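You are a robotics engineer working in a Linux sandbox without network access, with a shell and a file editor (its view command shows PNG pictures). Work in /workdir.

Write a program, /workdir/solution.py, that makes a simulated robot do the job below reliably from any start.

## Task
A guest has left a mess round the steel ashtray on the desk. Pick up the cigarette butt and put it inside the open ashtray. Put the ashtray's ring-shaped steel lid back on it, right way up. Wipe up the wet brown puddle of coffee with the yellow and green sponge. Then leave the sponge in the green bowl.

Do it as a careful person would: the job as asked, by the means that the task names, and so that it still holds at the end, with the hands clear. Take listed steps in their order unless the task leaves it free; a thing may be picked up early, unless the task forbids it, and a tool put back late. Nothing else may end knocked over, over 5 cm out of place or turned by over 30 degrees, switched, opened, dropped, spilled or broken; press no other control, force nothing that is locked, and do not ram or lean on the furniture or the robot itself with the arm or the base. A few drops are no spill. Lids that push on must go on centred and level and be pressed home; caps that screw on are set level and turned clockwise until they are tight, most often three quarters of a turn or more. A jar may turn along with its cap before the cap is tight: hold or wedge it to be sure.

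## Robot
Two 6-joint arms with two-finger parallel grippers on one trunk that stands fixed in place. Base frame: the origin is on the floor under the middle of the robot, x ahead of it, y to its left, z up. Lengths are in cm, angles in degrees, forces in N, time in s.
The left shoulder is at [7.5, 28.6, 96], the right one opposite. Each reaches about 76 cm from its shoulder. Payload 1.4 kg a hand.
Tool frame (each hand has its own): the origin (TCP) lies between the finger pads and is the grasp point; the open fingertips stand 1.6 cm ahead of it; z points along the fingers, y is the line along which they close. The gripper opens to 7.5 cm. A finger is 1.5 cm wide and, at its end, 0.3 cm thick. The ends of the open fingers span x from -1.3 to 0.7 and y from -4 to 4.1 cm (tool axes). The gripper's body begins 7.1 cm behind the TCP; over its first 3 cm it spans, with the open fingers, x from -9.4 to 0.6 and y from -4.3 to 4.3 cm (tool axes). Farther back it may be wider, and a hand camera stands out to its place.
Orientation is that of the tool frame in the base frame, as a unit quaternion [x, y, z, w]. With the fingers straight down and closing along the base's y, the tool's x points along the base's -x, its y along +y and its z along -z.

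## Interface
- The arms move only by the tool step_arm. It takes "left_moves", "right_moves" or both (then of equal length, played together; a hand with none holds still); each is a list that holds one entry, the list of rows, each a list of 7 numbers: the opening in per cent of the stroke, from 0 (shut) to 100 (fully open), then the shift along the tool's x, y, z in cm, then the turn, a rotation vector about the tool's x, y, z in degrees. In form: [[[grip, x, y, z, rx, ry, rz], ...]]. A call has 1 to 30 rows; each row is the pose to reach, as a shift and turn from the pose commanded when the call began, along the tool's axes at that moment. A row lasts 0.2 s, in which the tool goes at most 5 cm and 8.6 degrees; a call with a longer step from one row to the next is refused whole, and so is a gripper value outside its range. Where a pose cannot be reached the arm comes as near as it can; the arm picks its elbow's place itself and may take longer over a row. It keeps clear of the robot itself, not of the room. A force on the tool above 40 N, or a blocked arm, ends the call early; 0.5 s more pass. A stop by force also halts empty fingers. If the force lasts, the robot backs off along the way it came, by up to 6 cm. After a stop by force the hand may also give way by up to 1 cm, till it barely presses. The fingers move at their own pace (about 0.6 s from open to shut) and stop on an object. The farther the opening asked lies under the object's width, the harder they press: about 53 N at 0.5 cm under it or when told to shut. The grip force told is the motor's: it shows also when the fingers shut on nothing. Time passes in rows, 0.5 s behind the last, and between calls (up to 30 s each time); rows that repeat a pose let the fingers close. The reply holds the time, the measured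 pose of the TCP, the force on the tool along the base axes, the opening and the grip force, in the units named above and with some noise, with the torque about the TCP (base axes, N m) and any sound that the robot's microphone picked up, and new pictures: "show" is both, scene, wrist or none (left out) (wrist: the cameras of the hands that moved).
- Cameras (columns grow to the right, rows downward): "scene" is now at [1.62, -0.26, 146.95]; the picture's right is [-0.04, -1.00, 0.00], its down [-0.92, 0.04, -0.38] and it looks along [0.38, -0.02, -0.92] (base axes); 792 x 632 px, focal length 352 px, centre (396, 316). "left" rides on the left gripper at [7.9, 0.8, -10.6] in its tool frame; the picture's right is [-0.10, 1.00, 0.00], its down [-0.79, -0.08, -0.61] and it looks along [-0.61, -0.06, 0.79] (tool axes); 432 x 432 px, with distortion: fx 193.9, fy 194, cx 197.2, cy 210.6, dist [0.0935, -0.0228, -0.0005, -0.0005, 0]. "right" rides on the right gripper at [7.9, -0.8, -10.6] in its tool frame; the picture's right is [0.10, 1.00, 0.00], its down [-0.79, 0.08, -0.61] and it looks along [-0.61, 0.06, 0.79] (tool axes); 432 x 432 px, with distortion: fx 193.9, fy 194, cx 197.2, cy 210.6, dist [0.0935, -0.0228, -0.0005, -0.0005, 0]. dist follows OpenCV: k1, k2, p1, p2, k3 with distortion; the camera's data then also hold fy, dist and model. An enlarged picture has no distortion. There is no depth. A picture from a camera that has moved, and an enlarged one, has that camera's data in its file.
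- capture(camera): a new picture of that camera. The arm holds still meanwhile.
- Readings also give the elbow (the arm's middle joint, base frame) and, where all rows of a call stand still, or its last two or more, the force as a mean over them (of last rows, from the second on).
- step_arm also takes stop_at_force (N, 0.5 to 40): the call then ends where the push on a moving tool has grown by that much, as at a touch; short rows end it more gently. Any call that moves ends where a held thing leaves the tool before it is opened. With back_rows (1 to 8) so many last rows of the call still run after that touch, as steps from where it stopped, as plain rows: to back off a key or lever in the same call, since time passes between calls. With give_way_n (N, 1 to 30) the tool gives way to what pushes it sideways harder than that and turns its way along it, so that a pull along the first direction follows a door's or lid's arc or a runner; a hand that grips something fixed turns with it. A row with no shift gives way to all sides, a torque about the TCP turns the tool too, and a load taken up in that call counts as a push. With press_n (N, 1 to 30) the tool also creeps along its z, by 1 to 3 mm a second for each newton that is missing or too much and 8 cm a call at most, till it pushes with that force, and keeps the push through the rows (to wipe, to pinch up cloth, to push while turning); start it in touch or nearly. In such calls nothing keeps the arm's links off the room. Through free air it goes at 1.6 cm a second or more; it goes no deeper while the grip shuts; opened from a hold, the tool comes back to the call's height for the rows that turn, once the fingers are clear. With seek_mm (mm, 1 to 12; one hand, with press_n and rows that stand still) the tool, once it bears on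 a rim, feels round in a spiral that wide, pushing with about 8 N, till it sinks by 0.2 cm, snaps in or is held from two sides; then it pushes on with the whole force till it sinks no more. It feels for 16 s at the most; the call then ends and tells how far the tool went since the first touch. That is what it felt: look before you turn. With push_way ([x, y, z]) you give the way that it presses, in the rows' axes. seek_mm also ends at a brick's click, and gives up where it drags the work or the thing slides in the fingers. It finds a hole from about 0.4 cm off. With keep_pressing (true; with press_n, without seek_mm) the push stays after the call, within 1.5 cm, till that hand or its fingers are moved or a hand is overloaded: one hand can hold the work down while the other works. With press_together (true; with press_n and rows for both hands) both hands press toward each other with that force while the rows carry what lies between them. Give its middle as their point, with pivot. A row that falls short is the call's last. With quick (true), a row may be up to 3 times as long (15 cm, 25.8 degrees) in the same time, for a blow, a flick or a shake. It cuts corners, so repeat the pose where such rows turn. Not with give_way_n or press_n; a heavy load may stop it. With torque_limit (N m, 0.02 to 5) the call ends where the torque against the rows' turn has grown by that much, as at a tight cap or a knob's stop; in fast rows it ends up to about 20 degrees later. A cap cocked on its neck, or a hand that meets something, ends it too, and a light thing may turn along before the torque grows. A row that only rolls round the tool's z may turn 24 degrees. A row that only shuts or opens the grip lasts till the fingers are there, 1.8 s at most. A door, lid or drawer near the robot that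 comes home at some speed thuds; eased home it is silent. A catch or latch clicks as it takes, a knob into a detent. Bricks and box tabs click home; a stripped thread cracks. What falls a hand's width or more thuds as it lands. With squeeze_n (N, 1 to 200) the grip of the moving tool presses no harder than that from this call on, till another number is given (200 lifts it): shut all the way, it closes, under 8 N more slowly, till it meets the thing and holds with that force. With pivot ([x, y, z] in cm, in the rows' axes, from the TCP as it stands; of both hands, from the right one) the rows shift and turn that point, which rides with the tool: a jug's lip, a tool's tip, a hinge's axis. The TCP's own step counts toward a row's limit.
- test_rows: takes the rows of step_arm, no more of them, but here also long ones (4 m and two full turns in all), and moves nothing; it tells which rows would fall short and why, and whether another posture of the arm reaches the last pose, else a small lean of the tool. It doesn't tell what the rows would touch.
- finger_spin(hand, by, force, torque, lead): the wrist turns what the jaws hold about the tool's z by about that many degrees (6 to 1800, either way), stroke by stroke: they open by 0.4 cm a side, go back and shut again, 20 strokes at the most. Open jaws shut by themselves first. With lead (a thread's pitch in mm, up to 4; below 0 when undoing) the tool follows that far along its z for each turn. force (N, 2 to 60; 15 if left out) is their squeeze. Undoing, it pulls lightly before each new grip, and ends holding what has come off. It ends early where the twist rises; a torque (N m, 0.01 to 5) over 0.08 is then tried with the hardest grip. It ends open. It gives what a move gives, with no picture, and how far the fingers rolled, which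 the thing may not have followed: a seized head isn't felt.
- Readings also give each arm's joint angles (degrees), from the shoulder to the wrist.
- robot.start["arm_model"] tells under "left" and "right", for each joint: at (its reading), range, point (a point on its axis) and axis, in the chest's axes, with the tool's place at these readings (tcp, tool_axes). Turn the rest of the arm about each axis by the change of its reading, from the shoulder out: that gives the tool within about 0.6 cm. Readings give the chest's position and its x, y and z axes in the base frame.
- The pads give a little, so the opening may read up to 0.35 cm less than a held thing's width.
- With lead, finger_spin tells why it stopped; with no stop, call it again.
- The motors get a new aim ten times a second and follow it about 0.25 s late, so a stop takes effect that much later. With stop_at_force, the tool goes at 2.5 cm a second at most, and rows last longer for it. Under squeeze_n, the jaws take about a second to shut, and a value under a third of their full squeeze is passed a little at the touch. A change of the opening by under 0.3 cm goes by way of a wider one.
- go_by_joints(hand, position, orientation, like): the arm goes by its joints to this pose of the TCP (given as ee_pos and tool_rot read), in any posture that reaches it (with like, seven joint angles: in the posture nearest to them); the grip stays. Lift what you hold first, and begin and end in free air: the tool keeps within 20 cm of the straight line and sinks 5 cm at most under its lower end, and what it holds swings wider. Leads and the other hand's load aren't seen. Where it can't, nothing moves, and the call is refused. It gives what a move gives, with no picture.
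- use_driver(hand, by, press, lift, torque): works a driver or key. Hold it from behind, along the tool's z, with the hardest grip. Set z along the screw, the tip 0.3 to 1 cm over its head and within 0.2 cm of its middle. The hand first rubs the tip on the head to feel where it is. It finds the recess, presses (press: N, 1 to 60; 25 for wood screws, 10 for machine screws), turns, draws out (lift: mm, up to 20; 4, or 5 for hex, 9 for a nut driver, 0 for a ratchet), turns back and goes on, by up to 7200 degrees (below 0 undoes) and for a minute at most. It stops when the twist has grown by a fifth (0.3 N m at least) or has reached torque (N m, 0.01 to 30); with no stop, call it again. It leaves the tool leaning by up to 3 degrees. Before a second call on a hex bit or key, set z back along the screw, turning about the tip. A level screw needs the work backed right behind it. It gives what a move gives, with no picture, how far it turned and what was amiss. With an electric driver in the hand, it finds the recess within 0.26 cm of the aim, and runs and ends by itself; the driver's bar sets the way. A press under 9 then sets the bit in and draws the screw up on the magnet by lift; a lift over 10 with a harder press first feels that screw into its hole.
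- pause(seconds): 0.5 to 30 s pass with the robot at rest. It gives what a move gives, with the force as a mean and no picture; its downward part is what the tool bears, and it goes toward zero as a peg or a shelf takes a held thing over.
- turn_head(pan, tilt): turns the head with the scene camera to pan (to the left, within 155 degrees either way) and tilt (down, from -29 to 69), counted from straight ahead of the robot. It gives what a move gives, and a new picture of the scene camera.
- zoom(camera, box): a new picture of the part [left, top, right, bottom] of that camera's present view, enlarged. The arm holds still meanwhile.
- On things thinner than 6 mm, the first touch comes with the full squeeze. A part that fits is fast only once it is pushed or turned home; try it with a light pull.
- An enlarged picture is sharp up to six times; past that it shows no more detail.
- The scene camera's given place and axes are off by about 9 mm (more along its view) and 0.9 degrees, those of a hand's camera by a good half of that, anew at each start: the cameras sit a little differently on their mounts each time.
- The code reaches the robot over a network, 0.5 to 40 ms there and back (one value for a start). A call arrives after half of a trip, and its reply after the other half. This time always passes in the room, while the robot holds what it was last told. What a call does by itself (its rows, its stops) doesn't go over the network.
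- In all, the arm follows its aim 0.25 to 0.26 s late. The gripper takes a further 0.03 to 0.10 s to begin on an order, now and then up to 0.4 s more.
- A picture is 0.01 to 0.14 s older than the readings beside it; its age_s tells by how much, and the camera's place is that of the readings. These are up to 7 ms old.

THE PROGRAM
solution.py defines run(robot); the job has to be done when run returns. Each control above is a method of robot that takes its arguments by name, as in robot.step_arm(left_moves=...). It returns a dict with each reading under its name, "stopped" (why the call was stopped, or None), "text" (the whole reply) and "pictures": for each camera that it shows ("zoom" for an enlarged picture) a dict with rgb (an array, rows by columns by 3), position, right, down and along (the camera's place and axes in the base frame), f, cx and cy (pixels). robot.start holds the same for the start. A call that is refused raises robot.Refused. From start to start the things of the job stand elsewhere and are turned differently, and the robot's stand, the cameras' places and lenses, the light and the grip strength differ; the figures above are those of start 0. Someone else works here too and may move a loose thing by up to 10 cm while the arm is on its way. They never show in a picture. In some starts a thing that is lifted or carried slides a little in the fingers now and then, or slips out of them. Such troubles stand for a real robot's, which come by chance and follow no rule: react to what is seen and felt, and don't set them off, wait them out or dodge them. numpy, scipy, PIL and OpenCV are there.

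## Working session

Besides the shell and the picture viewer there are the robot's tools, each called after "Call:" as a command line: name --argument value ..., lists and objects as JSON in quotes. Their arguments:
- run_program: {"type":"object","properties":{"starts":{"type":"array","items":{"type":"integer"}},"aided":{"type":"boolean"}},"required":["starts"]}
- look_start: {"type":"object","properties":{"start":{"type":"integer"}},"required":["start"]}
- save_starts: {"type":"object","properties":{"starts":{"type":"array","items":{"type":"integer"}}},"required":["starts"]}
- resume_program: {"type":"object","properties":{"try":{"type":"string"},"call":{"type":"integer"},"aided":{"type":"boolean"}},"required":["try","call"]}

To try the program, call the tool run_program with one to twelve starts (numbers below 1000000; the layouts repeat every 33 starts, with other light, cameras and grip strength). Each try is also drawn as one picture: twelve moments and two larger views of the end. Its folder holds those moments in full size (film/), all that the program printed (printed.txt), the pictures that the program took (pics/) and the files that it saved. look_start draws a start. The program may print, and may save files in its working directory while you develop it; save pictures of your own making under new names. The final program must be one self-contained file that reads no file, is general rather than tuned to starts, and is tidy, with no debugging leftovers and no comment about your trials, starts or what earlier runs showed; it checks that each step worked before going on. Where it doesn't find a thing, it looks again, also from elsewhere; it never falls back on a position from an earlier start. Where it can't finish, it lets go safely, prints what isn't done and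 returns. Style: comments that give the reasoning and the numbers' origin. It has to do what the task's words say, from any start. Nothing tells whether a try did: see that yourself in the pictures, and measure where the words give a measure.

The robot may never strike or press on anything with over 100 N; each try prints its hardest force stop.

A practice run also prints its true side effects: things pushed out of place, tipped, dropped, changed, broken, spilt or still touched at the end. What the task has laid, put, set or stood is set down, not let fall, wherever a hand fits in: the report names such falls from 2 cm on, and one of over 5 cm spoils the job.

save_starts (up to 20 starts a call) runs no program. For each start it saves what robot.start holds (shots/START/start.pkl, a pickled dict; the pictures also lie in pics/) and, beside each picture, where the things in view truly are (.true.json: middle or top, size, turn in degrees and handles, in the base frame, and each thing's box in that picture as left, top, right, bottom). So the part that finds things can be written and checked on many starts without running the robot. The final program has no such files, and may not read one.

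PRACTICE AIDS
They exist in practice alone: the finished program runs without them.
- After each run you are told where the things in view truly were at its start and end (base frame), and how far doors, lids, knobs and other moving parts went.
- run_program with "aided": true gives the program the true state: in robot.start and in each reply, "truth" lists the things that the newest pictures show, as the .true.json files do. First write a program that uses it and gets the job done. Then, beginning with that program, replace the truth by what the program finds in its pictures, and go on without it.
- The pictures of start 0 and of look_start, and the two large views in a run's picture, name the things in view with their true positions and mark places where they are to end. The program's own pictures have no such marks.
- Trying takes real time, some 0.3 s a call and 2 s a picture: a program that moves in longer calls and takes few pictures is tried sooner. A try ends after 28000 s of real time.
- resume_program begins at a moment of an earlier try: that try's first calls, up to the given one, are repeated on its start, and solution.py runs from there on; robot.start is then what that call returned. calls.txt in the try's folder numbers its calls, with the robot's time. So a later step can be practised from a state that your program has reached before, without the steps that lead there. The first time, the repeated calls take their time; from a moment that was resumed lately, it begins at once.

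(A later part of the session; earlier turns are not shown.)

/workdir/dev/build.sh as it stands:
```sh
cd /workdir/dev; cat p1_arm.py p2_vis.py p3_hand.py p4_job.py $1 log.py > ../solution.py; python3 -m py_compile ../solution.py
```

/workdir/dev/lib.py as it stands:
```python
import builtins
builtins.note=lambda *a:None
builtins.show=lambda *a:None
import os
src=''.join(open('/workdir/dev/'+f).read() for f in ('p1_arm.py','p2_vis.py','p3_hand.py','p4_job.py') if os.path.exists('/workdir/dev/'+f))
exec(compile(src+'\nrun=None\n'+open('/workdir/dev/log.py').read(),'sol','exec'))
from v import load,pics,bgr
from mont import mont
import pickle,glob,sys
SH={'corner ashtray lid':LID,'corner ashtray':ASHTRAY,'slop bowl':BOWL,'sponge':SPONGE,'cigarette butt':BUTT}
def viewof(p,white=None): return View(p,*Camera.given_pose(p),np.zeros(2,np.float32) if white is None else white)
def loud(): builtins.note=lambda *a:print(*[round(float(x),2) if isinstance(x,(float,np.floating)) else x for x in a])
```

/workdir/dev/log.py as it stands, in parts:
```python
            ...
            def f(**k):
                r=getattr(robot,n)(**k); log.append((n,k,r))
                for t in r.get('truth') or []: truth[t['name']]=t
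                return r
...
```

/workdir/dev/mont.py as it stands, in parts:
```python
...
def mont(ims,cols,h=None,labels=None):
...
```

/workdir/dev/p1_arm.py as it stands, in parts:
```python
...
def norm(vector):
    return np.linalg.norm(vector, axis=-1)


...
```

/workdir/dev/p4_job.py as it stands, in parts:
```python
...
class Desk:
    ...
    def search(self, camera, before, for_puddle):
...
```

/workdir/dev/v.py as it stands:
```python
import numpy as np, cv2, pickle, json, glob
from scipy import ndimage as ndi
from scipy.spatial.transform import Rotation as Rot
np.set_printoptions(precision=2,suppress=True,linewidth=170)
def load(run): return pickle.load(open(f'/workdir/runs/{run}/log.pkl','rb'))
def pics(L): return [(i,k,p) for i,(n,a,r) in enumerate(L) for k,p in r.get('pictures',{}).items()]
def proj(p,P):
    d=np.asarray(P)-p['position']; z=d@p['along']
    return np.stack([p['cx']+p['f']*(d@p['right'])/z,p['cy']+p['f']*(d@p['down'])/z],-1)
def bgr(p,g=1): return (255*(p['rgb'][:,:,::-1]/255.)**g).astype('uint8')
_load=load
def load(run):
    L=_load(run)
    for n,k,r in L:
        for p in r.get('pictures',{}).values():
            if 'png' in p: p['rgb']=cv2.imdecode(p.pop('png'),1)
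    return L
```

```bash
cd /workdir/runs; grep -v 'butt?\|tip \|bowl\|sponge' 010_start17/notes.txt | cut -c1-130 | sed -n '/down/,$p' | awk '!/lower/ || NR%3==0'; sh ../dev/build.sh
```

```text
45 down [0.01 0.02 0.19] [-3.85 -0.47  2.25]
46 down [0.02 0.04 0.17] [-0.4   0.57  4.65]
54   fit 20 lid head [ 49.6  -19.53  76.51] n [-0.08 -0.91] d [-1.2   0.37  1.51] s 0.75 true [49.4, -17.9, 78.3] 0
55   fit 21 ashtray head [39.54 21.21 77.61] n [ 1.56 -1.55] d [-1.46 -0.54  2.61] s 0.27 true [49.3, -17.9, 76.7] 0
56   fit 22 ashtray head [39.96 20.99 78.2 ] n [-8.21  0.63] d [-1.04 -0.76  3.2 ] s 0.29 true [49.3, -17.9, 76.7] 0
58 lid on? [ 0.05 -0.03  2.63] 0.91
60   fit 24 lid hand [ 49.76 -17.78  77.28] n [0.43 0.08] d [-0.1   0.16  0.2 ] s 0.7 true [49.4, -17.9, 78.3] 0
60 sight [ 49.82 -17.67  77.29] shift [ 0.96  1.54 -0.34] sag [ 2.33 -2.69  0.  ]
62   fit 25 lid hand [ 49.81 -17.73  77.27] n [-0.24 -1.06] d [-0.01 -0.05 -0.02] s 0.7 true [49.4, -17.9, 78.3] 0
62 sight [ 49.81 -17.73  77.27] shift [ 0.94  1.49 -0.36] sag [ 2.33 -2.69  0.  ]
63   fit 26 lid head [ 48.87 -19.18  77.61] n [ 2.07 -0.21] d [ 0.01  0.04 -0.02] s 0.56 true [49.4, -17.9, 78.3] 0
64    lower 81.58 [ 0.09 -0.18 81.53] [-0.69 -0.52  1.86]
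67    lower 80.68 [-0.01 -0.19 80.77] [1.   0.1  2.15]
70    lower 79.78 [ 0.08 -0.19 80.45] [-0.6  -0.76  5.27]
73    lower 78.88 [ 0.12 -0.11 80.41] [ 0.38 -0.08  8.85]
76    lower 77.98 [ 0.29 -0.07 80.37] [ 0.3  -0.39 12.33]
79    lower 77.08 [ 0.58  0.   80.3 ] [-2.23 -0.69 15.3 ]
82   fit 27 lid hand [ 50.42 -17.62  77.39] n [-0.27 -0.22] d [0.62 0.11 0.12] s 0.62 true [50.0, -17.7, 78.3] 0
82 sight [ 50.42 -17.62  77.39] shift [ 1.56  1.62 -0.24] sag [ 2.33 -2.69  0.  ]
83   fit 28 lid head [ 49.32 -18.88  77.81] n [ 1.64 -1.59] d [0.46 0.34 0.18] s 0.43 true [50.0, -17.7, 78.3] 0
83 cpu 13.8
```

Call:
run_program --starts '[0,1,3,5,12,6]' --aided true

```text
start 0: the program ran to its end; ended at 289 s after 211 calls; force stops 0; side effects: none; picture: runs/011_start0/film.png
truly, at the start (base frame, cm): cigarette butt middle [47.0, -25.9, 75.4], turned 108.0 degrees; corner ashtray middle [53.6, -15.8, 76.7], turned 149.0 degrees; corner ashtray lid middle [37.9, -5.3, 75.7], turned 171.0 degrees; sponge middle [37.5, 20.9, 76.6]; slop bowl middle [53.7, 19.2, 78.5], turned 179.0 degrees; flask cap middle [3.7, -55.7, 92.6], turned -180.0 degrees; yellow flask middle [3.7, -55.7, 82.8], turned -180.0 degrees; lid middle [-2.4, -65.9, 84.0], turned -130.0 degrees; crumpled tissue middle [1.4, -63.4, 73.9], its own corners [[-0.3, -59.6, 76.3], [3.9, -59.4, 73.8], [4.9, -65.7, 75.7], [1.1, -66.8, 77.2]], 55% lying open; talc bottle middle [-2.4, -65.9, 78.3], turned -130.0 degrees; black case lid middle [-3.8, -70.9, 80.8], turned to -0.0 degrees (shut 0.0, open 120.0); middle desk drawer middle [48.0, 3.5, 63.8], slid to 0.0 (shut 0.0, open 29.0); right desk drawer middle [48.4, -36.2, 64.1], slid to 0.0 (shut 0.0, open 29.0)
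truly, at the end (base frame, cm): cigarette butt middle [53.2, -15.5, 75.8], turned -164.0 degrees; corner ashtray middle [53.7, -15.8, 76.7], turned 149.0 degrees; corner ashtray lid middle [53.8, -15.9, 78.3], turned 145.0 degrees; sponge middle [53.7, 19.4, 80.3]; slop bowl middle [53.7, 19.2, 78.5], turned 180.0 degrees; yellow flask middle [3.7, -55.7, 82.8], turned -180.0 degrees; right desk drawer middle [48.4, -36.2, 64.1], slid to 0.0 (shut 0.0, open 29.0); talc bottle middle [-2.4, -65.9, 78.3], turned -130.0 degrees
truly, parts that move: black case lid turns from 0 (shut) to 120 (open) degrees: -0 at the start, -0 to -0 on the way, -0 at the end; middle desk drawer slides from 0 (shut) to 290 (open) mm: 0 at the start, 0 to 0 on the way, 0 at the end; right desk drawer slides from 0 (shut) to 290 (open) mm: 0 at the start, 0 to 0 on the way, 0 at the end; socket switch turns from -7 (shut) to 7 (open) degrees: -7 at the start, -7 to -7 on the way, -7 at the end; left desk drawer slides from 0 (shut) to 290 (open) mm: 0 at the start, 0 to 0 on the way, 0 at the end; kettle switch turns from 0 (shut) to 14 (open) degrees: 0 at the start, 0 to 0 on the way, 0 at the end; surface cleaner bottle trigger turns from 0 (shut) to 20 (open) degrees: -0 at the start, -0 to -0 on the way, -0 at the end

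start 1: the program ran to its end; ended at 267 s after 198 calls; force stops 0; side effects: none; picture: runs/011_start1/film.png
truly, at the start (base frame, cm): cigarette butt middle [35.5, -19.9, 75.4], turned -174.0 degrees; corner ashtray middle [48.1, -20.4, 76.7], turned 90.0 degrees; corner ashtray lid middle [35.0, -6.3, 75.7], turned -25.0 degrees; sponge middle [33.8, 12.6, 76.6]; slop bowl middle [60.9, 18.7, 78.7], turned -25.0 degrees; middle desk drawer middle [48.0, -1.5, 63.8], slid to 0.0 (shut 0.0, open 29.0)
truly, at the end (base frame, cm): cigarette butt middle [47.7, -20.6, 75.8], turned -170.0 degrees; corner ashtray middle [48.1, -20.4, 76.7], turned 90.0 degrees; corner ashtray lid middle [48.1, -20.4, 78.3], turned -52.0 degrees; sponge middle [60.9, 18.5, 80.8]; slop bowl middle [60.9, 18.7, 78.7], turned -25.0 degrees; yellow flask middle [3.7, -60.7, 82.8], turned 180.0 degrees; right desk drawer middle [48.4, -41.2, 64.1], slid to 0.0 (shut 0.0, open 29.0)
truly, parts that move: middle desk drawer slides from 0 (shut) to 290 (open) mm: 0 at the start, 0 to 0 on the way, 0 at the end; right desk drawer slides from 0 (shut) to 290 (open) mm: 0 at the start, 0 to 0 on the way, 0 at the end; left desk drawer slides from 0 (shut) to 290 (open) mm: 0 at the start, 0 to 0 on the way, 0 at the end; kettle switch turns from 0 (shut) to 14 (open) degrees: 0 at the start, 0 to 0 on the way, 0 at the end; surface cleaner bottle trigger turns from 0 (shut) to 20 (open) degrees: -0 at the start, -0 to -0 on the way, -0 at the end

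start 3: the program ran to its end; ended at 312 s after 226 calls; force stops 0; side effects: none; picture: runs/011_start3/film.png
truly, at the start (base frame, cm): cigarette butt middle [49.0, -21.8, 75.4], turned -25.0 degrees; corner ashtray middle [66.5, -21.1, 76.7], turned 169.0 degrees; corner ashtray lid middle [41.5, -13.0, 75.7], turned -178.0 degrees; sponge middle [39.2, 14.7, 76.6]; slop bowl middle [51.6, 14.2, 78.5], turned -90.0 degrees; yellow flask middle [8.7, -70.7, 82.8], turned 180.0 degrees; crumpled tissue middle [6.4, -78.4, 73.9], its own corners [[4.7, -74.6, 76.3], [8.9, -74.4, 73.8], [9.9, -80.7, 75.7], [6.1, -81.8, 77.2]], 55% lying open
truly, at the end (base frame, cm): cigarette butt middle [67.6, -20.9, 75.8], turned 7.0 degrees; corner ashtray middle [66.5, -21.1, 76.7], turned 169.0 degrees; corner ashtray lid middle [66.5, -21.0, 78.3], turned -166.0 degrees; sponge middle [55.3, 21.0, 80.8]; slop bowl middle [55.3, 21.0, 78.5], turned -93.0 degrees; yellow flask middle [8.7, -70.7, 82.8], turned 180.0 degrees
truly, parts that move: right desk drawer slides from 0 (shut) to 290 (open) mm: 0 at the start, 0 to 0 on the way, 0 at the end; middle desk drawer slides from 0 (shut) to 290 (open) mm: 0 at the start, 0 to 0 on the way, 0 at the end; left desk drawer slides from 0 (shut) to 290 (open) mm: 0 at the start, 0 to 0 on the way, 0 at the end; kettle switch turns from 0 (shut) to 14 (open) degrees: 0 at the start, 0 to 0 on the way, 0 at the end

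start 5: the program ran to its end; ended at 287 s after 205 calls; force stops 0; side effects: none; picture: runs/011_start5/film.png
truly, at the start (base frame, cm): cigarette butt middle [49.9, -18.5, 75.4], turned 62.0 degrees; corner ashtray middle [59.8, -12.3, 76.7], turned -96.0 degrees; corner ashtray lid middle [41.3, -4.0, 75.7], turned -169.0 degrees; sponge middle [40.2, 24.0, 76.6]; slop bowl middle [69.8, 13.4, 78.5], turned 156.0 degrees; yellow flask middle [8.7, -60.7, 82.8], turned 180.0 degrees
truly, at the end (base frame, cm): cigarette butt middle [60.2, -11.7, 75.8], turned 22.0 degrees; corner ashtray middle [60.0, -12.9, 76.7], turned -91.0 degrees; corner ashtray lid middle [60.0, -13.0, 78.3], turned -166.0 degrees; sponge middle [70.1, 13.3, 79.9]; slop bowl middle [69.7, 13.4, 78.5], turned 158.0 degrees; yellow flask middle [8.7, -60.7, 82.8], turned 180.0 degrees
truly, parts that move: right desk drawer slides from 0 (shut) to 290 (open) mm: 0 at the start, 0 to 0 on the way, 0 at the end; middle desk drawer slides from 0 (shut) to 290 (open) mm: 0 at the start, 0 to 0 on the way, 0 at the end; left desk drawer slides from 0 (shut) to 290 (open) mm: 0 at the start, 0 to 0 on the way, 0 at the end; kettle switch turns from 0 (shut) to 14 (open) degrees: 0 at the start, 0 to 0 on the way, 0 at the end; surface cleaner bottle trigger turns from 0 (shut) to 20 (open) degrees: -0 at the start, -0 to -0 on the way, -0 at the end

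start 12: the program ran to its end; ended at 267 s after 193 calls; force stops 0; side effects: none; picture: runs/011_start12/film.png
truly, at the start (base frame, cm): cigarette butt middle [39.3, -37.2, 75.4], turned 6.0 degrees; corner ashtray middle [59.3, -16.1, 76.7], turned 110.0 degrees; corner ashtray lid middle [40.4, -7.1, 75.7], turned 44.0 degrees; sponge middle [37.4, 19.7, 76.6]; slop bowl middle [55.4, 25.3, 78.5], turned -41.0 degrees
truly, at the end (base frame, cm): corner ashtray middle [59.4, -16.1, 76.7], turned 110.0 degrees; corner ashtray lid middle [59.3, -16.1, 78.3], turned 27.0 degrees; sponge middle [55.4, 25.3, 80.5]; slop bowl middle [55.4, 25.3, 78.5], turned -41.0 degrees; yellow flask middle [8.7, -60.7, 82.8], turned 180.0 degrees
truly, parts that move: right desk drawer slides from 0 (shut) to 290 (open) mm: 0 at the start, 0 to 0 on the way, 0 at the end; middle desk drawer slides from 0 (shut) to 290 (open) mm: 0 at the start, 0 to 0 on the way, 0 at the end; left desk drawer slides from 0 (shut) to 290 (open) mm: 0 at the start, 0 to 0 on the way, 0 at the end; kettle switch turns from 0 (shut) to 14 (open) degrees: 0 at the start, 0 to 0 on the way, 0 at the end

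start 6: the program ran to its end; ended at 276 s after 216 calls; force stops 0; side effects: none; picture: runs/011_start6/film.png
truly, at the start (base frame, cm): cigarette butt middle [42.1, -31.1, 75.4], turned -57.0 degrees; corner ashtray middle [52.1, -19.7, 76.7], turned -25.0 degrees; corner ashtray lid middle [35.2, -5.5, 75.7], turned -54.0 degrees; sponge middle [35.9, 8.7, 76.6]; slop bowl middle [43.2, 30.9, 78.5], turned 161.0 degrees; yellow flask middle [3.7, -55.7, 82.8], turned 180.0 degrees; middle desk drawer middle [48.0, 3.5, 63.8], slid to 0.0 (shut 0.0, open 29.0)
truly, at the end (base frame, cm): cigarette butt middle [52.8, -19.9, 75.8], turned 11.0 degrees; corner ashtray middle [52.0, -19.7, 76.7], turned -25.0 degrees; corner ashtray lid middle [52.1, -19.7, 78.3], turned -82.0 degrees; sponge middle [43.2, 31.0, 80.5]; slop bowl middle [43.2, 30.9, 78.5], turned 161.0 degrees; yellow flask middle [3.7, -55.7, 82.8], turned 180.0 degrees; right desk drawer middle [48.4, -36.2, 64.1], slid to 0.0 (shut 0.0, open 29.0)
truly, parts that move: middle desk drawer slides from 0 (shut) to 290 (open) mm: 0 at the start, 0 to 0 on the way, 0 at the end; right desk drawer slides from 0 (shut) to 290 (open) mm: 0 at the start, 0 to 0 on the way, 0 at the end; socket switch turns from -7 (shut) to 7 (open) degrees: -7 at the start, -7 to -7 on the way, -7 at the end; left desk drawer slides from 0 (shut) to 290 (open) mm: 0 at the start, 0 to 0 on the way, 0 at the end; surface cleaner bottle trigger turns from 0 (shut) to 20 (open) degrees: -0 at the start, -0 to -0 on the way, -0 at the end
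```

```bash
cd /workdir/runs; for d in 011_*; do echo "== $d"; grep 'TROUBLE\|plan sp\|film\|stowed\|in?\|cpu\|Error' $d/notes.txt | cut -c1-130; done
```

```text
== 011_start0
68 TROUBLE stopped in row 6 (right hand): the held thing left the tool; the commanded pose is now the measured one
127 plan sponge left 16 [-16.1   27.55 122.22  29.04  15.96 -85.66]
178 film [-1.06 -0.15  1.16  1.57] [-3.62 -2.63  1.19  1.82]
200 stowed 0 [-0.07  0.05  3.33] [-0.07  0.05 -0.09]
211 sponge in? [-0.11  0.06  3.7 ]
211 cpu 29.15
== 011_start1
108 plan sponge left 31 [-40.88  24.3  130.5   16.89  29.97 -73.71]
163 film [-0.65  0.03  0.71  1.03] [-1.61 -0.9   1.31  1.79]
187 stowed 0 [0.02 0.05 3.57] [ 0.01  0.05 -0.19]
198 sponge in? [0.01 0.14 3.7 ]
198 cpu 26.44
== 011_start12
104 plan sponge left 34 [-26.84  26.23 129.23   7.1   29.66 -57.6 ]
161 film [-0.62  0.05  0.73  0.92] [-1.88 -1.    1.1   1.53]
182 stowed 0 [-0.21 -0.01  3.33] [-0.19 -0.01 -0.01]
193 sponge in? [-0.02  0.03  3.7 ]
193 cpu 23.75
== 011_start3
71 TROUBLE stopped in row 6 (right hand): the held thing left the tool; the commanded pose is now the measured one
124 plan sponge right 43 [ 61.9   60.88  67.55  30.25 -39.83  65.75]
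127 TROUBLE a thing is no longer where it was seen
138 plan sponge left 46 [-30.67  24.73 147.75 -36.49  15.02 -15.02]
194 film [-0.57  0.03  0.7   0.84] [-1.77 -1.01  0.92  1.68]
214 stowed 0 [-0.45  0.12  3.74] [-0.41  0.11 -0.28]
226 sponge in? [0.17 0.13 3.7 ]
226 cpu 31.76
== 011_start5
60 TROUBLE a thing is no longer where it was seen
115 plan sponge left 46 [-14.54  24.1  148.37 -35.12  19.2  -19.65]
173 film [-0.72  0.06  0.93  1.05] [-2.15 -1.41  1.37  2.23]
193 stowed 12 [0.05 0.05 4.09] [ 0.03  0.06 -0.17]
205 sponge in? [ 0.02 -0.21  3.7 ]
205 cpu 27.95
== 011_start6
112 plan sponge left 13 [-34.06  33.2  112.55  28.42  11.64 -63.18]
173 film [-1.57 -0.51  1.72  2.57] [-3.05 -2.16  5.21 35.83]
203 stowed 0 [-0.   -0.01  3.3 ] [-0.01  0.   -0.14]
216 sponge in? [0.   0.07 3.7 ]
216 cpu 27.69
```

```bash
cd /workdir/dev; cat > moves.py <<'E'
import sys,pickle,numpy as np
np.set_printoptions(precision=1,suppress=True)
def moves(run,names=('corner ashtray','slop bowl'),least=.25,a=0,b=9999):
    L=pickle.load(open(f'/workdir/runs/{run}/log.pkl','rb')); T={}; ee=None
    for i,(n,k,r) in enumerate(L):
        if 'left_ee_pos' in r: ee=(np.array(r['left_ee_pos']),np.array(r['right_ee_pos']))
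        for t in r.get('truth') or []:
            if t['name'] in names:
                o=T.get(t['name']); c=np.array(t['centre'])
                if o and np.linalg.norm(c-o[1])>least and a<=i<=b: print(f'  {run} {o[0]}->{i}',t['name'].split()[-1],o[1],c,t.get('tilt'),*ee)
                T[t['name']]=(i,c)
if __name__=='__main__':
    if len(sys.argv)>2 and sys.argv[2].isdigit(): moves(sys.argv[1],('corner ashtray','slop bowl','sponge','corner ashtray lid','cigarette butt'),.25,int(sys.argv[2]),int(sys.argv[3]))
    else:
        for r in sys.argv[1:]: moves(r)
E
python3 moves.py 011_start{0,1,3,5,6,12}; python3 moves.py 011_start3 60 140;  python3 moves.py 011_start5 55 110; awk '$1>=124 && $1<=128' ../runs/011_start3/notes.txt | cut -c1-140;  awk '$1>=82 && $1<=100' ../runs/011_start5/notes.txt | cut -c1-140
```

```text
  011_start3 124->125 bowl [51.6 14.2 78.5] [55.3 21.  78.5] 0 [21.  40.5 97.9] [39.3 15.4 86.6]
  011_start5 165->166 ashtray [ 59.9 -12.3  76.7] [ 59.9 -12.7  76.7] 0 [53.5 -4.2 76.8] [ 22.6 -36.1  98. ]
  011_start3 69->70 lid [ 41.5 -13.   75.7] [ 41.8 -13.   75.8] 0 [20.9 40.5 97.9] [ 42.3 -15.4  78.3]
  011_start3 70->71 lid [ 41.8 -13.   75.8] [ 40.8 -14.2  75.7] 0 [20.9 40.5 97.9] [ 42.3 -15.4  80.2]
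  011_start3 92->93 lid [ 40.7 -14.3  75.8] [ 40.6 -14.4  77.5] 1 [21.  40.5 97.9] [ 41.1 -16.7  80.1]
  011_start3 94->95 lid [ 40.6 -14.4  77.5] [ 40.3 -14.4  80.7] 1 [21.  40.5 97.9] [ 40.9 -16.8  83.4]
  011_start3 95->96 lid [ 40.3 -14.4  80.7] [ 65.5 -20.4  83. ] 1 [21.  40.5 97.9] [ 65.8 -23.8  85.7]
  011_start3 98->99 lid [ 65.5 -20.4  83. ] [ 66.4 -21.1  82.3] 1 [21.  40.5 97.9] [ 66.7 -24.4  85.1]
  011_start3 102->103 lid [ 66.4 -21.1  82.3] [ 66.2 -21.1  79.9] 1 [21.  40.5 97.9] [ 66.5 -24.4  82.5]
  011_start3 105->106 lid [ 66.2 -21.1  79.9] [ 66.2 -21.1  78.7] 3 [21.  40.5 97.9] [ 66.5 -24.4  81.2]
  011_start3 107->108 lid [ 66.4 -21.1  78.6] [ 66.5 -21.   78.3] 0 [21.  40.5 97.9] [ 66.5 -24.4  80.7]
  011_start3 124->125 bowl [51.6 14.2 78.5] [55.3 21.  78.5] 0 [21.  40.5 97.9] [39.3 15.4 86.6]
  011_start5 58->59 lid [41.3 -4.  75.7] [ 44.5 -12.   75.8] 0 [20.7 40.2 98.1] [43.  -7.5 82.1]
  011_start5 59->60 lid [ 44.5 -12.   75.8] [ 44.8 -12.6  75.8] 0 [20.7 40.2 98.1] [43.  -7.5 82.1]
  011_start5 81->82 lid [ 44.9 -12.9  75.8] [ 44.6 -13.   77.3] 1 [20.8 40.2 98.1] [ 45.6 -16.3  77.8]
  011_start5 83->84 lid [ 44.6 -13.   77.3] [ 44.4 -13.   80.7] 1 [20.8 40.2 98.1] [ 45.4 -16.4  81.2]
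  011_start5 84->85 lid [ 44.4 -13.   80.7] [ 59.4 -12.3  82.9] 0 [20.8 40.2 98.1] [ 60.3 -15.8  83.5]
  011_start5 87->88 lid [ 59.4 -12.3  82.9] [ 59.6 -12.4  82.3] 1 [20.8 40.2 98.1] [ 60.4 -15.8  82.9]
  011_start5 91->92 lid [ 59.6 -12.4  82.3] [ 59.6 -12.4  79.6] 1 [20.8 40.2 98.1] [ 60.5 -15.8  80.2]
  011_start5 94->95 lid [ 59.6 -12.4  79.6] [ 59.8 -12.4  79.4] 1 [20.8 40.2 98.1] [ 60.6 -15.7  80. ]
  011_start5 98->99 lid [ 59.8 -12.4  79.5] [ 59.7 -12.4  78.4] 1 [20.8 40.2 98.1] [ 60.6 -15.7  79. ]
  011_start5 99->100 lid [ 59.7 -12.4  78.4] [ 60.  -12.3  78.4] 0 [20.8 40.2 98.1] [ 60.8 -15.6  78.9]
124 cost 0.51
124 plan sponge right 43 [ 61.9   60.88  67.55  30.25 -39.83  65.75]
127   fit 40 sponge hand [37.51 17.21 76.58] n [ 1.85 -2.69] d [-2.36  2.21 -0.18] s 0.89 true [39.2, 14.7, 76.6] None
127 TROUBLE a thing is no longer where it was seen
83   fit 22 lid hand [ 45.   -13.02  76.02] n [ 0.41 -0.33] d [ 0.11 -0.14 -0.03] s 0.62 true [44.6, -13.0, 77.3] 1
83 load [0.46 3.3  1.88] [-0.57 -0.01 -0.82] 3.26
83 cost 0.0
86   fit 23 lid hand [ 59.87 -12.44  81.62] n [-0.3  -0.11] d [ 0.05  0.03 -0.02] s 0.59 true [59.4, -12.3, 82.9] 0
86 load [0.42 3.31 1.93] [-0.56 -0.01 -0.83] 3.25
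87   fit 24 lid head [ 61.09 -10.88  81.83] n [-0.04  0.73] d [ 0.02 -0.07 -0.35] s 0.63 true [59.4, -12.3, 82.9] 0
87 offset [-0.45  0.01  7.18] was [-0.15  0.    7.18]
89   fit 25 ashtray hand [ 60.07 -12.45  74.47] n [ 1.49 -0.13] d [-0.24  0.    0.03] s 0.67 true [59.8, -12.3, 76.7] 0
89 sight [ 60.07 -12.45  74.47] shift [-1.07 -1.64 -0.53] sag [-0.42 -2.32  0.  ]
90   fit 26 ashtray head [ 61.16 -10.79  74.96] n [ 0.12 -0.24] d [-0.06  0.02 -0.04] s 0.61 true [59.8, -12.3, 76.7] 0
91   fit 27 lid head [ 61.2  -10.91  81.34] n [0.4  0.85] d [ 0.09 -0.1  -0.26] s 0.61 true [59.6, -12.4, 82.3] 1
91 offset [-0.25 -0.03  6.61] was [-0.12 -0.    6.61]
93   fit 28 lid hand [ 60.05 -12.42  78.36] n [ 0.34 -0.21] d [-0.01  0.01  0.  ] s 0.57 true [59.6, -12.4, 79.6] 1
93 load [0.43 3.32 1.92] [-0.56 -0.01 -0.83] 3.25
94   fit 29 lid head [ 61.27 -10.89  78.58] n [0.57 0.7 ] d [ 0.29 -0.08 -0.31] s 0.61 true [59.6, -12.4, 79.6] 1
94 offset [-0.21 -0.01  3.89] was [-0.25  0.01  3.89]
98   fit 30 lid head [ 61.54 -10.93  78.5 ] n [0.16 0.87] d [ 0.27 -0.15 -0.38] s 0.6 true [59.8, -12.4, 79.5] 1
98 offset [-0.01 -0.04  3.88] was [0.04 0.03 3.88]
99 down [-0.14 -0.04  0.11] [-1.06  0.03  1.84]
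100 down [0.07 0.07 0.03] [-5.57 -1.11  3.06]
```

```bash
cd /workdir/dev; cat > offs.py <<'E'
import re,sys,glob,numpy as np
np.set_printoptions(precision=2,suppress=True)
E=[]
for d in sys.argv[1:]:
    t=open(d+'/notes.txt').read().splitlines(); ash=lid=off=None; first=True
    for l in t:
        m=re.search(r'fit \d+ (\w+) .*true (\[.*\])',l)
        if m and m[1]=='ashtray': ash=np.array(eval(m[2]))
        if m and m[1]=='lid': lid=np.array(eval(m[2]))
        m=re.search(r'offset \[(.*?)\]',l)
        if m: off=np.array(m[1].split(),float); tr=lid-ash+[0,0,.95]; first=True
        if ' down ' in l and first: first=False; print(d.split('/')[-1],off,tr,off-tr); E.append(off-tr)
print(np.mean(E,0),np.std(E,0))
E
python3 offs.py ../runs/01[01]_*; python3 - <<'E'
from lib import *
L=load('011_start6'); ims=[bgr(p,.8) for i,k,p in pics(L) if i in (112,173,) and k=='zoom']
for r in ('011_start5','011_start1'):
    L=load(r); F=pickle.load(open(f'../runs/{r}/fits.pkl','rb')); k=[i for i,f in enumerate(F) if f['name']=='sponge'][-1]; ims.append(cv2.imread(f'../runs/{r}/fit{k:03d}.jpg'))
cv2.imwrite('a.png',mont(ims,4,340))
E
```

```text
010_start17 [-0.09 -0.01  3.79] [-0.1  -0.1   3.65] [0.01 0.09 0.14]
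011_start0 [-0.02 -0.13  3.73] [ 0.   -0.2   3.55] [-0.02  0.07  0.18]
011_start1 [0.04 0.11 3.92] [0.1  0.   3.85] [-0.06  0.11  0.07]
011_start12 [-0.13 -0.05  3.95] [-0.4  -0.1   4.05] [ 0.27  0.05 -0.1 ]
011_start3 [-0.14  0.01  3.98] [-0.3   0.    4.15] [ 0.16  0.01 -0.17]
011_start5 [-0.01 -0.04  3.88] [ 0.   -0.1   3.75] [-0.01  0.06  0.13]
011_start6 [-0.02 -0.05  3.92] [-0.2   0.    4.05] [ 0.18 -0.05 -0.13]
[0.08 0.05 0.02] [0.12 0.05 0.13]
```

View /workdir/dev/a.png

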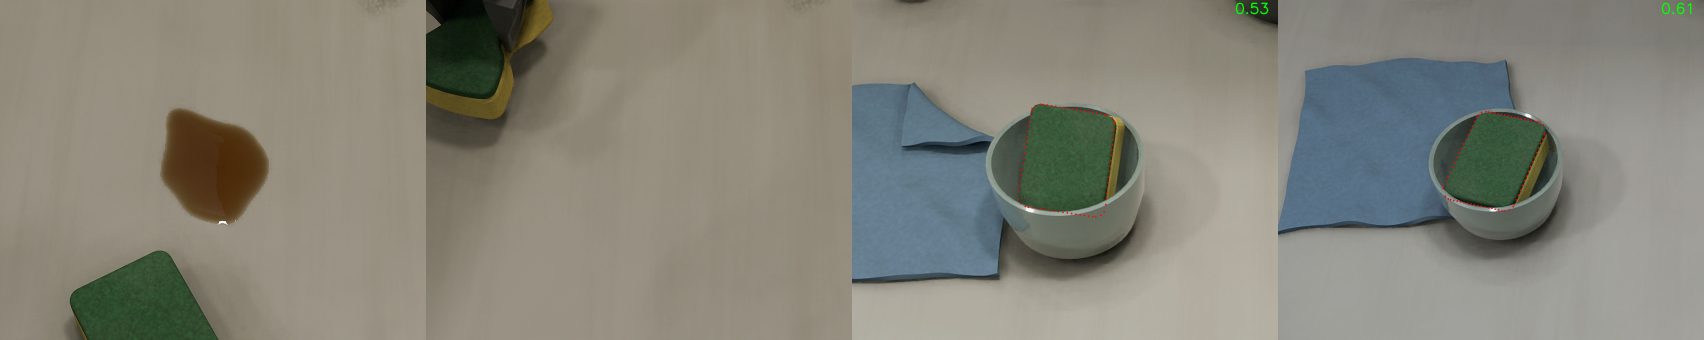

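```bash
cd /workdir/dev && cat build.sh && wc -l *.py && cat p1_arm.py
```

```text
cd /workdir/dev; cat p1_arm.py p2_vis.py p3_hand.py p4_job.py $1 log.py > ../solution.py; python3 -m py_compile ../solution.py
    51 base.py
    30 e1.py
    19 e2.py
    29 e3.py
    15 e4.py
    31 e5.py
     8 e6.py
    47 fit0.py
    60 fit1.py
    21 ik.py
    23 kin0.py
    19 lay.py
    12 lib.py
    38 log.py
    13 mont.py
    15 moves.py
    13 offs.py
   229 p1_arm.py
   462 p2_vis.py
   157 p3_hand.py
   518 p4_job.py
    39 prof.py
    19 summ.py
    12 t1.py
    15 t2.py
    30 tips.py
    17 v.py
     4 zs.py
  1946 total
from contextlib import suppress
from itertools import product

import cv2
import numpy as np
from scipy import ndimage
from scipy.optimize import least_squares
from scipy.spatial.transform import Rotation

UP = np.array([0.0, 0.0, 1.0])


class Trouble(Exception):
    """A step did not work; the hand withdraws and the desk is looked at anew."""


def turn(vector):
    """Rotation matrix of a rotation vector in degrees."""
    return Rotation.from_rotvec(vector, degrees=True).as_matrix()


def turn_of(matrix):
    return Rotation.from_matrix(matrix).as_rotvec(degrees=True)


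def heading(yaw):
    return turn(yaw * UP)[:, 0]


def yaw_of(vector):
    return np.degrees(np.arctan2(vector[1], vector[0]))


def wrap(angle, period=360.0):
    return (angle + period / 2) % period - period / 2


def norm(vector):
    return np.linalg.norm(vector, axis=-1)


def at_height(point, z):
    return np.array([point[0], point[1], z])


def tool_axes(yaw, lean):
    """Fingers down, then leaned to point towards yaw; they close along a level line."""
    return turn(yaw * UP) @ turn([0, -lean, 0]) @ np.diag([-1.0, 1.0, -1.0])


def levelling(normal):
    """The least rotation that makes this direction point up."""
    axis = np.cross(normal, UP)
    return turn(axis / max(norm(axis), 1e-9) * np.degrees(np.arctan2(norm(axis), normal[2])))


# ---------------------------------------------------------------- the arms

STROKE = 7.5
# Link lengths, read from robot.start["arm_model"] with the joints set square.
SHOULDER_OUT, UPPER_ARM, FOREARM, FOREARM_KINK = 2.0, 26.4, 25.224, 13.76
WRIST_LINK, HAND_LENGTH, HAND_OFFSET = 7.4, 16.63, 4.4
# Joint friction leaves each joint behind its command by at least about this (degrees).
JOINT_LAG = np.array([0.1, 0.5, 0.45, 0.35, 0.2, 0.15])
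# Joint errors under these move the fingers by less than 0.5 mm and are left alone.
JOINT_SLACK = np.array([0.04, 0.06, 0.08, 0.12, 0.15, 0.4])


class Arm:
    """One arm. Poses are (TCP, axes), with the axes corrected by the sag that the camera saw."""

    def __init__(self, robot, name):
        self.robot, self.name = robot, name
        self.side = 1 if name == "left" else -1
        model = robot.start["arm_model"][name]
        self.base = at_height(model["point"][0], 0) + np.round(robot.start["chest position"], 1)
        self.reading = robot.start
        self.command = self.read_pose()
        self.opening = STROKE
        self.sag = np.eye(3)

    def read_pose(self):
        return (np.array(self.reading[self.name + "_ee_pos"]),
                Rotation.from_quat(self.reading[self.name + "_tool_rot"]).as_matrix())

    @property
    def position(self):
        return self.read_pose()[0]

    @property
    def axes(self):
        position, axes = self.read_pose()
        return self.sag_at(position) @ axes

    @property
    def width(self):
        return self.reading[self.name + "_width"]

    @property
    def has_hold(self):
        return self.width > 0.3 and self.reading[self.name + "_finger_force"] > 1.5

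    @property
    def force(self):
        return np.array(self.reading.get(self.name + "_mean force") or self.reading[self.name + "_force"])

    def azimuth(self, point):
        return yaw_of(point - self.base)

    def sag_at(self, point):
        """The sag comes from the joints, so it swings round with the arm's plane."""
        swing = turn(self.azimuth(point) * UP)
        return swing @ self.sag @ swing.T

    def joints(self, position, axes):
        """Inverse kinematics: swing, shoulder, elbow, wrist pitch, wrist yaw, roll (degrees)."""
        wrist = position - axes @ [HAND_OFFSET, 0, HAND_LENGTH] - self.base
        swing = yaw_of(wrist)
        x, _, z = (turn(-swing * UP) @ axes).T
        lean = np.arctan2(z[0], -z[2])
        out = norm(wrist[:2]) - WRIST_LINK * np.sin(lean) - SHOULDER_OUT
        up = wrist[2] + WRIST_LINK * np.cos(lean)
        cosine = (out ** 2 + up ** 2 - UPPER_ARM ** 2 - FOREARM ** 2) / (2 * UPPER_ARM * FOREARM)
        bend = np.arccos(np.clip(cosine, -1, 0.93))    # a straighter arm misreads its forces, so it falls short instead
        shoulder = np.arctan2(out, up) - np.arctan2(FOREARM * np.sin(bend), UPPER_ARM + FOREARM * np.cos(bend))
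        unrolled = np.array([-np.cos(lean), 0, -np.sin(lean)])
        roll = np.arctan2(np.cross(unrolled, x) @ z, unrolled @ x)
        shoulder, bend, lean, sideways, roll = np.degrees([shoulder, bend, lean, np.arcsin(z[1]), roll])
        elbow = bend + FOREARM_KINK
        return np.array([swing, shoulder, elbow, 180 - shoulder - elbow - lean, sideways, roll])

    def pose_of(self, joints):
        """Forward kinematics, the inverse of joints()."""
        swing, shoulder, elbow, pitch, sideways, roll = joints
        plane = turn(swing * UP)
        link = tool_axes(swing, 180 - shoulder - elbow - pitch)
        axes = link @ turn([-sideways, 0, 0]) @ turn(roll * UP)
        reach = (UPPER_ARM * turn([0, shoulder, 0]) @ UP
                 + FOREARM * turn([0, shoulder + elbow - FOREARM_KINK, 0]) @ UP + [SHOULDER_OUT, 0, 0])
        return self.base + plane @ reach + WRIST_LINK * link[:, 2] + axes @ [HAND_OFFSET, 0, HAND_LENGTH], axes

    def joints_for(self, position, axes):
        return self.joints(position, self.sag_at(position).T @ axes)

    def strain(self, position, axes):
        """0 for an easy pose, about 1 for an awkward one, infinite beyond the joints' ranges.

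        A nearly straight elbow wanders by centimetres, so it counts long before its stop.
        """
        _, _, elbow, pitch, sideways, roll = self.joints_for(position, axes)
        if not 39 < elbow < 160 or abs(pitch) > 84 or abs(sideways) > 60 or abs(roll) > 112:
            return np.inf
        return (max(0, 60 - elbow) / 15) ** 2 + (max(0, abs(roll) - 90) / 15) ** 2 + (max(0, abs(pitch) - 72) / 8) ** 2

    def play(self, path, rest=2, **options):
        """Sends joint commands as rows, and keeps track of the pose that the rows count from."""
        poses, before = [], self.joints(*self.command)
        for joints in path:
            (p, a), (q, b) = self.pose_of(before), self.pose_of(joints)
            count = int(max(norm(q - p) / 4.2, norm(turn_of(a.T @ b)) / 7.5)) + 1    # a row's limits
            poses += [self.pose_of(before + (joints - before) * (i + 1) / count) for i in range(count)]
            before = joints
        poses += (poses[-1:] or [self.command]) * rest
        grip = np.clip(100 * self.opening / STROKE, 0, 100)
        while poses:
            origin, frame = self.command
            part, poses = poses[:30], poses[30:]
            rows = [np.r_[grip, frame.T @ (p - origin), turn_of(frame.T @ a)].tolist() for p, a in part]
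            self.reading = self.robot.step_arm(**{self.name + "_moves": [rows]}, **options)
            self.command, why = part[-1], self.reading["stopped"] or ""
            if why or "out of reach" in self.reading["text"]:
                note('STOP', self.reading['text'].splitlines()[-1][:90], self.width, self.reading[self.name + "_finger_force"], self.force)
                self.command = self.read_pose()
                if not ("left the tool" in why and self.opening > 0 and self.has_hold):
                    raise Trouble(why or f"the {self.name} arm fell short")
                # A soft thing that gives way is taken for lost; the rest of the path is still good.
                poses = part[np.argmin([norm(p - self.position) for p, _ in part]) + 1:] + poses

    def grip(self, opening, squeeze=None):
        self.opening = opening
        self.play([], rest=3 if squeeze is None else 8, **({} if squeeze is None else {"squeeze_n": squeeze}))

    def line(self, start, here, position, axes, pace):
        """Joint commands along a straight line, eased at its ends, each joint led by its lag."""
        there = self.joints_for(position, axes)
        frames = [self.pose_of(here + (there - here) * s)[1] for s in np.linspace(0, 1, 9)]
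        angle = 8 * max(norm(turn_of(a.T @ b)) for a, b in zip(frames, frames[1:]))
        count = int(1.3 * max(norm(position - start) / pace, angle / 6.5)) + 1
        even = np.arange(1, count + 1) / count
        path, before = [], here
        for s in even - 0.3 * np.sin(2 * np.pi * even) / (2 * np.pi):
            joints = self.joints(start + (position - start) * s, self.pose_of(here + (there - here) * s)[1])
            path.append(joints + np.clip(count * (joints - before), -JOINT_LAG, JOINT_LAG))
            before = joints
        return path

    def move(self, position, axes=None, pace=3.0):
        """Goes straight there, at most pace cm a row."""
        axes = self.axes if axes is None else axes
        self.play(self.line(self.position, self.joints(*self.read_pose()), position, axes, pace))

    def settle(self, position, axes, within=0.15):
        """Small corrections: each joint that is off gets the lead that it needs to break loose."""
        goal = self.joints_for(position, axes)
        for _ in range(8):
            if norm((position - self.position) * [1, 1, 0.5]) < within and norm(turn_of(axes @ self.axes.T)) < 1.2:
                break
            here, command = self.joints(*self.read_pose()), self.joints(*self.command)
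            way = np.sign(goal - here)
            led = goal + way * np.maximum(way * (command - here), 0.7 * JOINT_LAG)
            self.play([np.where(abs(goal - here) > JOINT_SLACK, led, command)])

    def lower(self, position, axes, force=4.2, step=0.3):
        """Sinks in small steps over this place, down to its height at most; True if it met something.

        Sinking freely, friction reads as up to 3.5 N upward, and a joint may stick for a step or
        two. So a touch is a greater force together with a stall.
        """
        aim = self.position[2]
        heights = [aim]
        lead = np.clip(self.joints_for(position, axes) - self.joints_for(position + 3 * UP, axes), -JOINT_LAG, JOINT_LAG)
        while heights[-1] > position[2] and aim > position[2] - 3:
            aim -= step
            self.play([self.joints_for(at_height(position, aim), axes) + lead])
            heights.append(self.position[2])
            note('   lower', aim, self.position - at_height(position, 0), self.force)
            if self.force[2] > force + 4 or (self.force[2] > force and heights[-3:][0] - heights[-1] < 0.75 * step and len(heights) > 2):
                return True
        return heights[-1] > position[2]
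```

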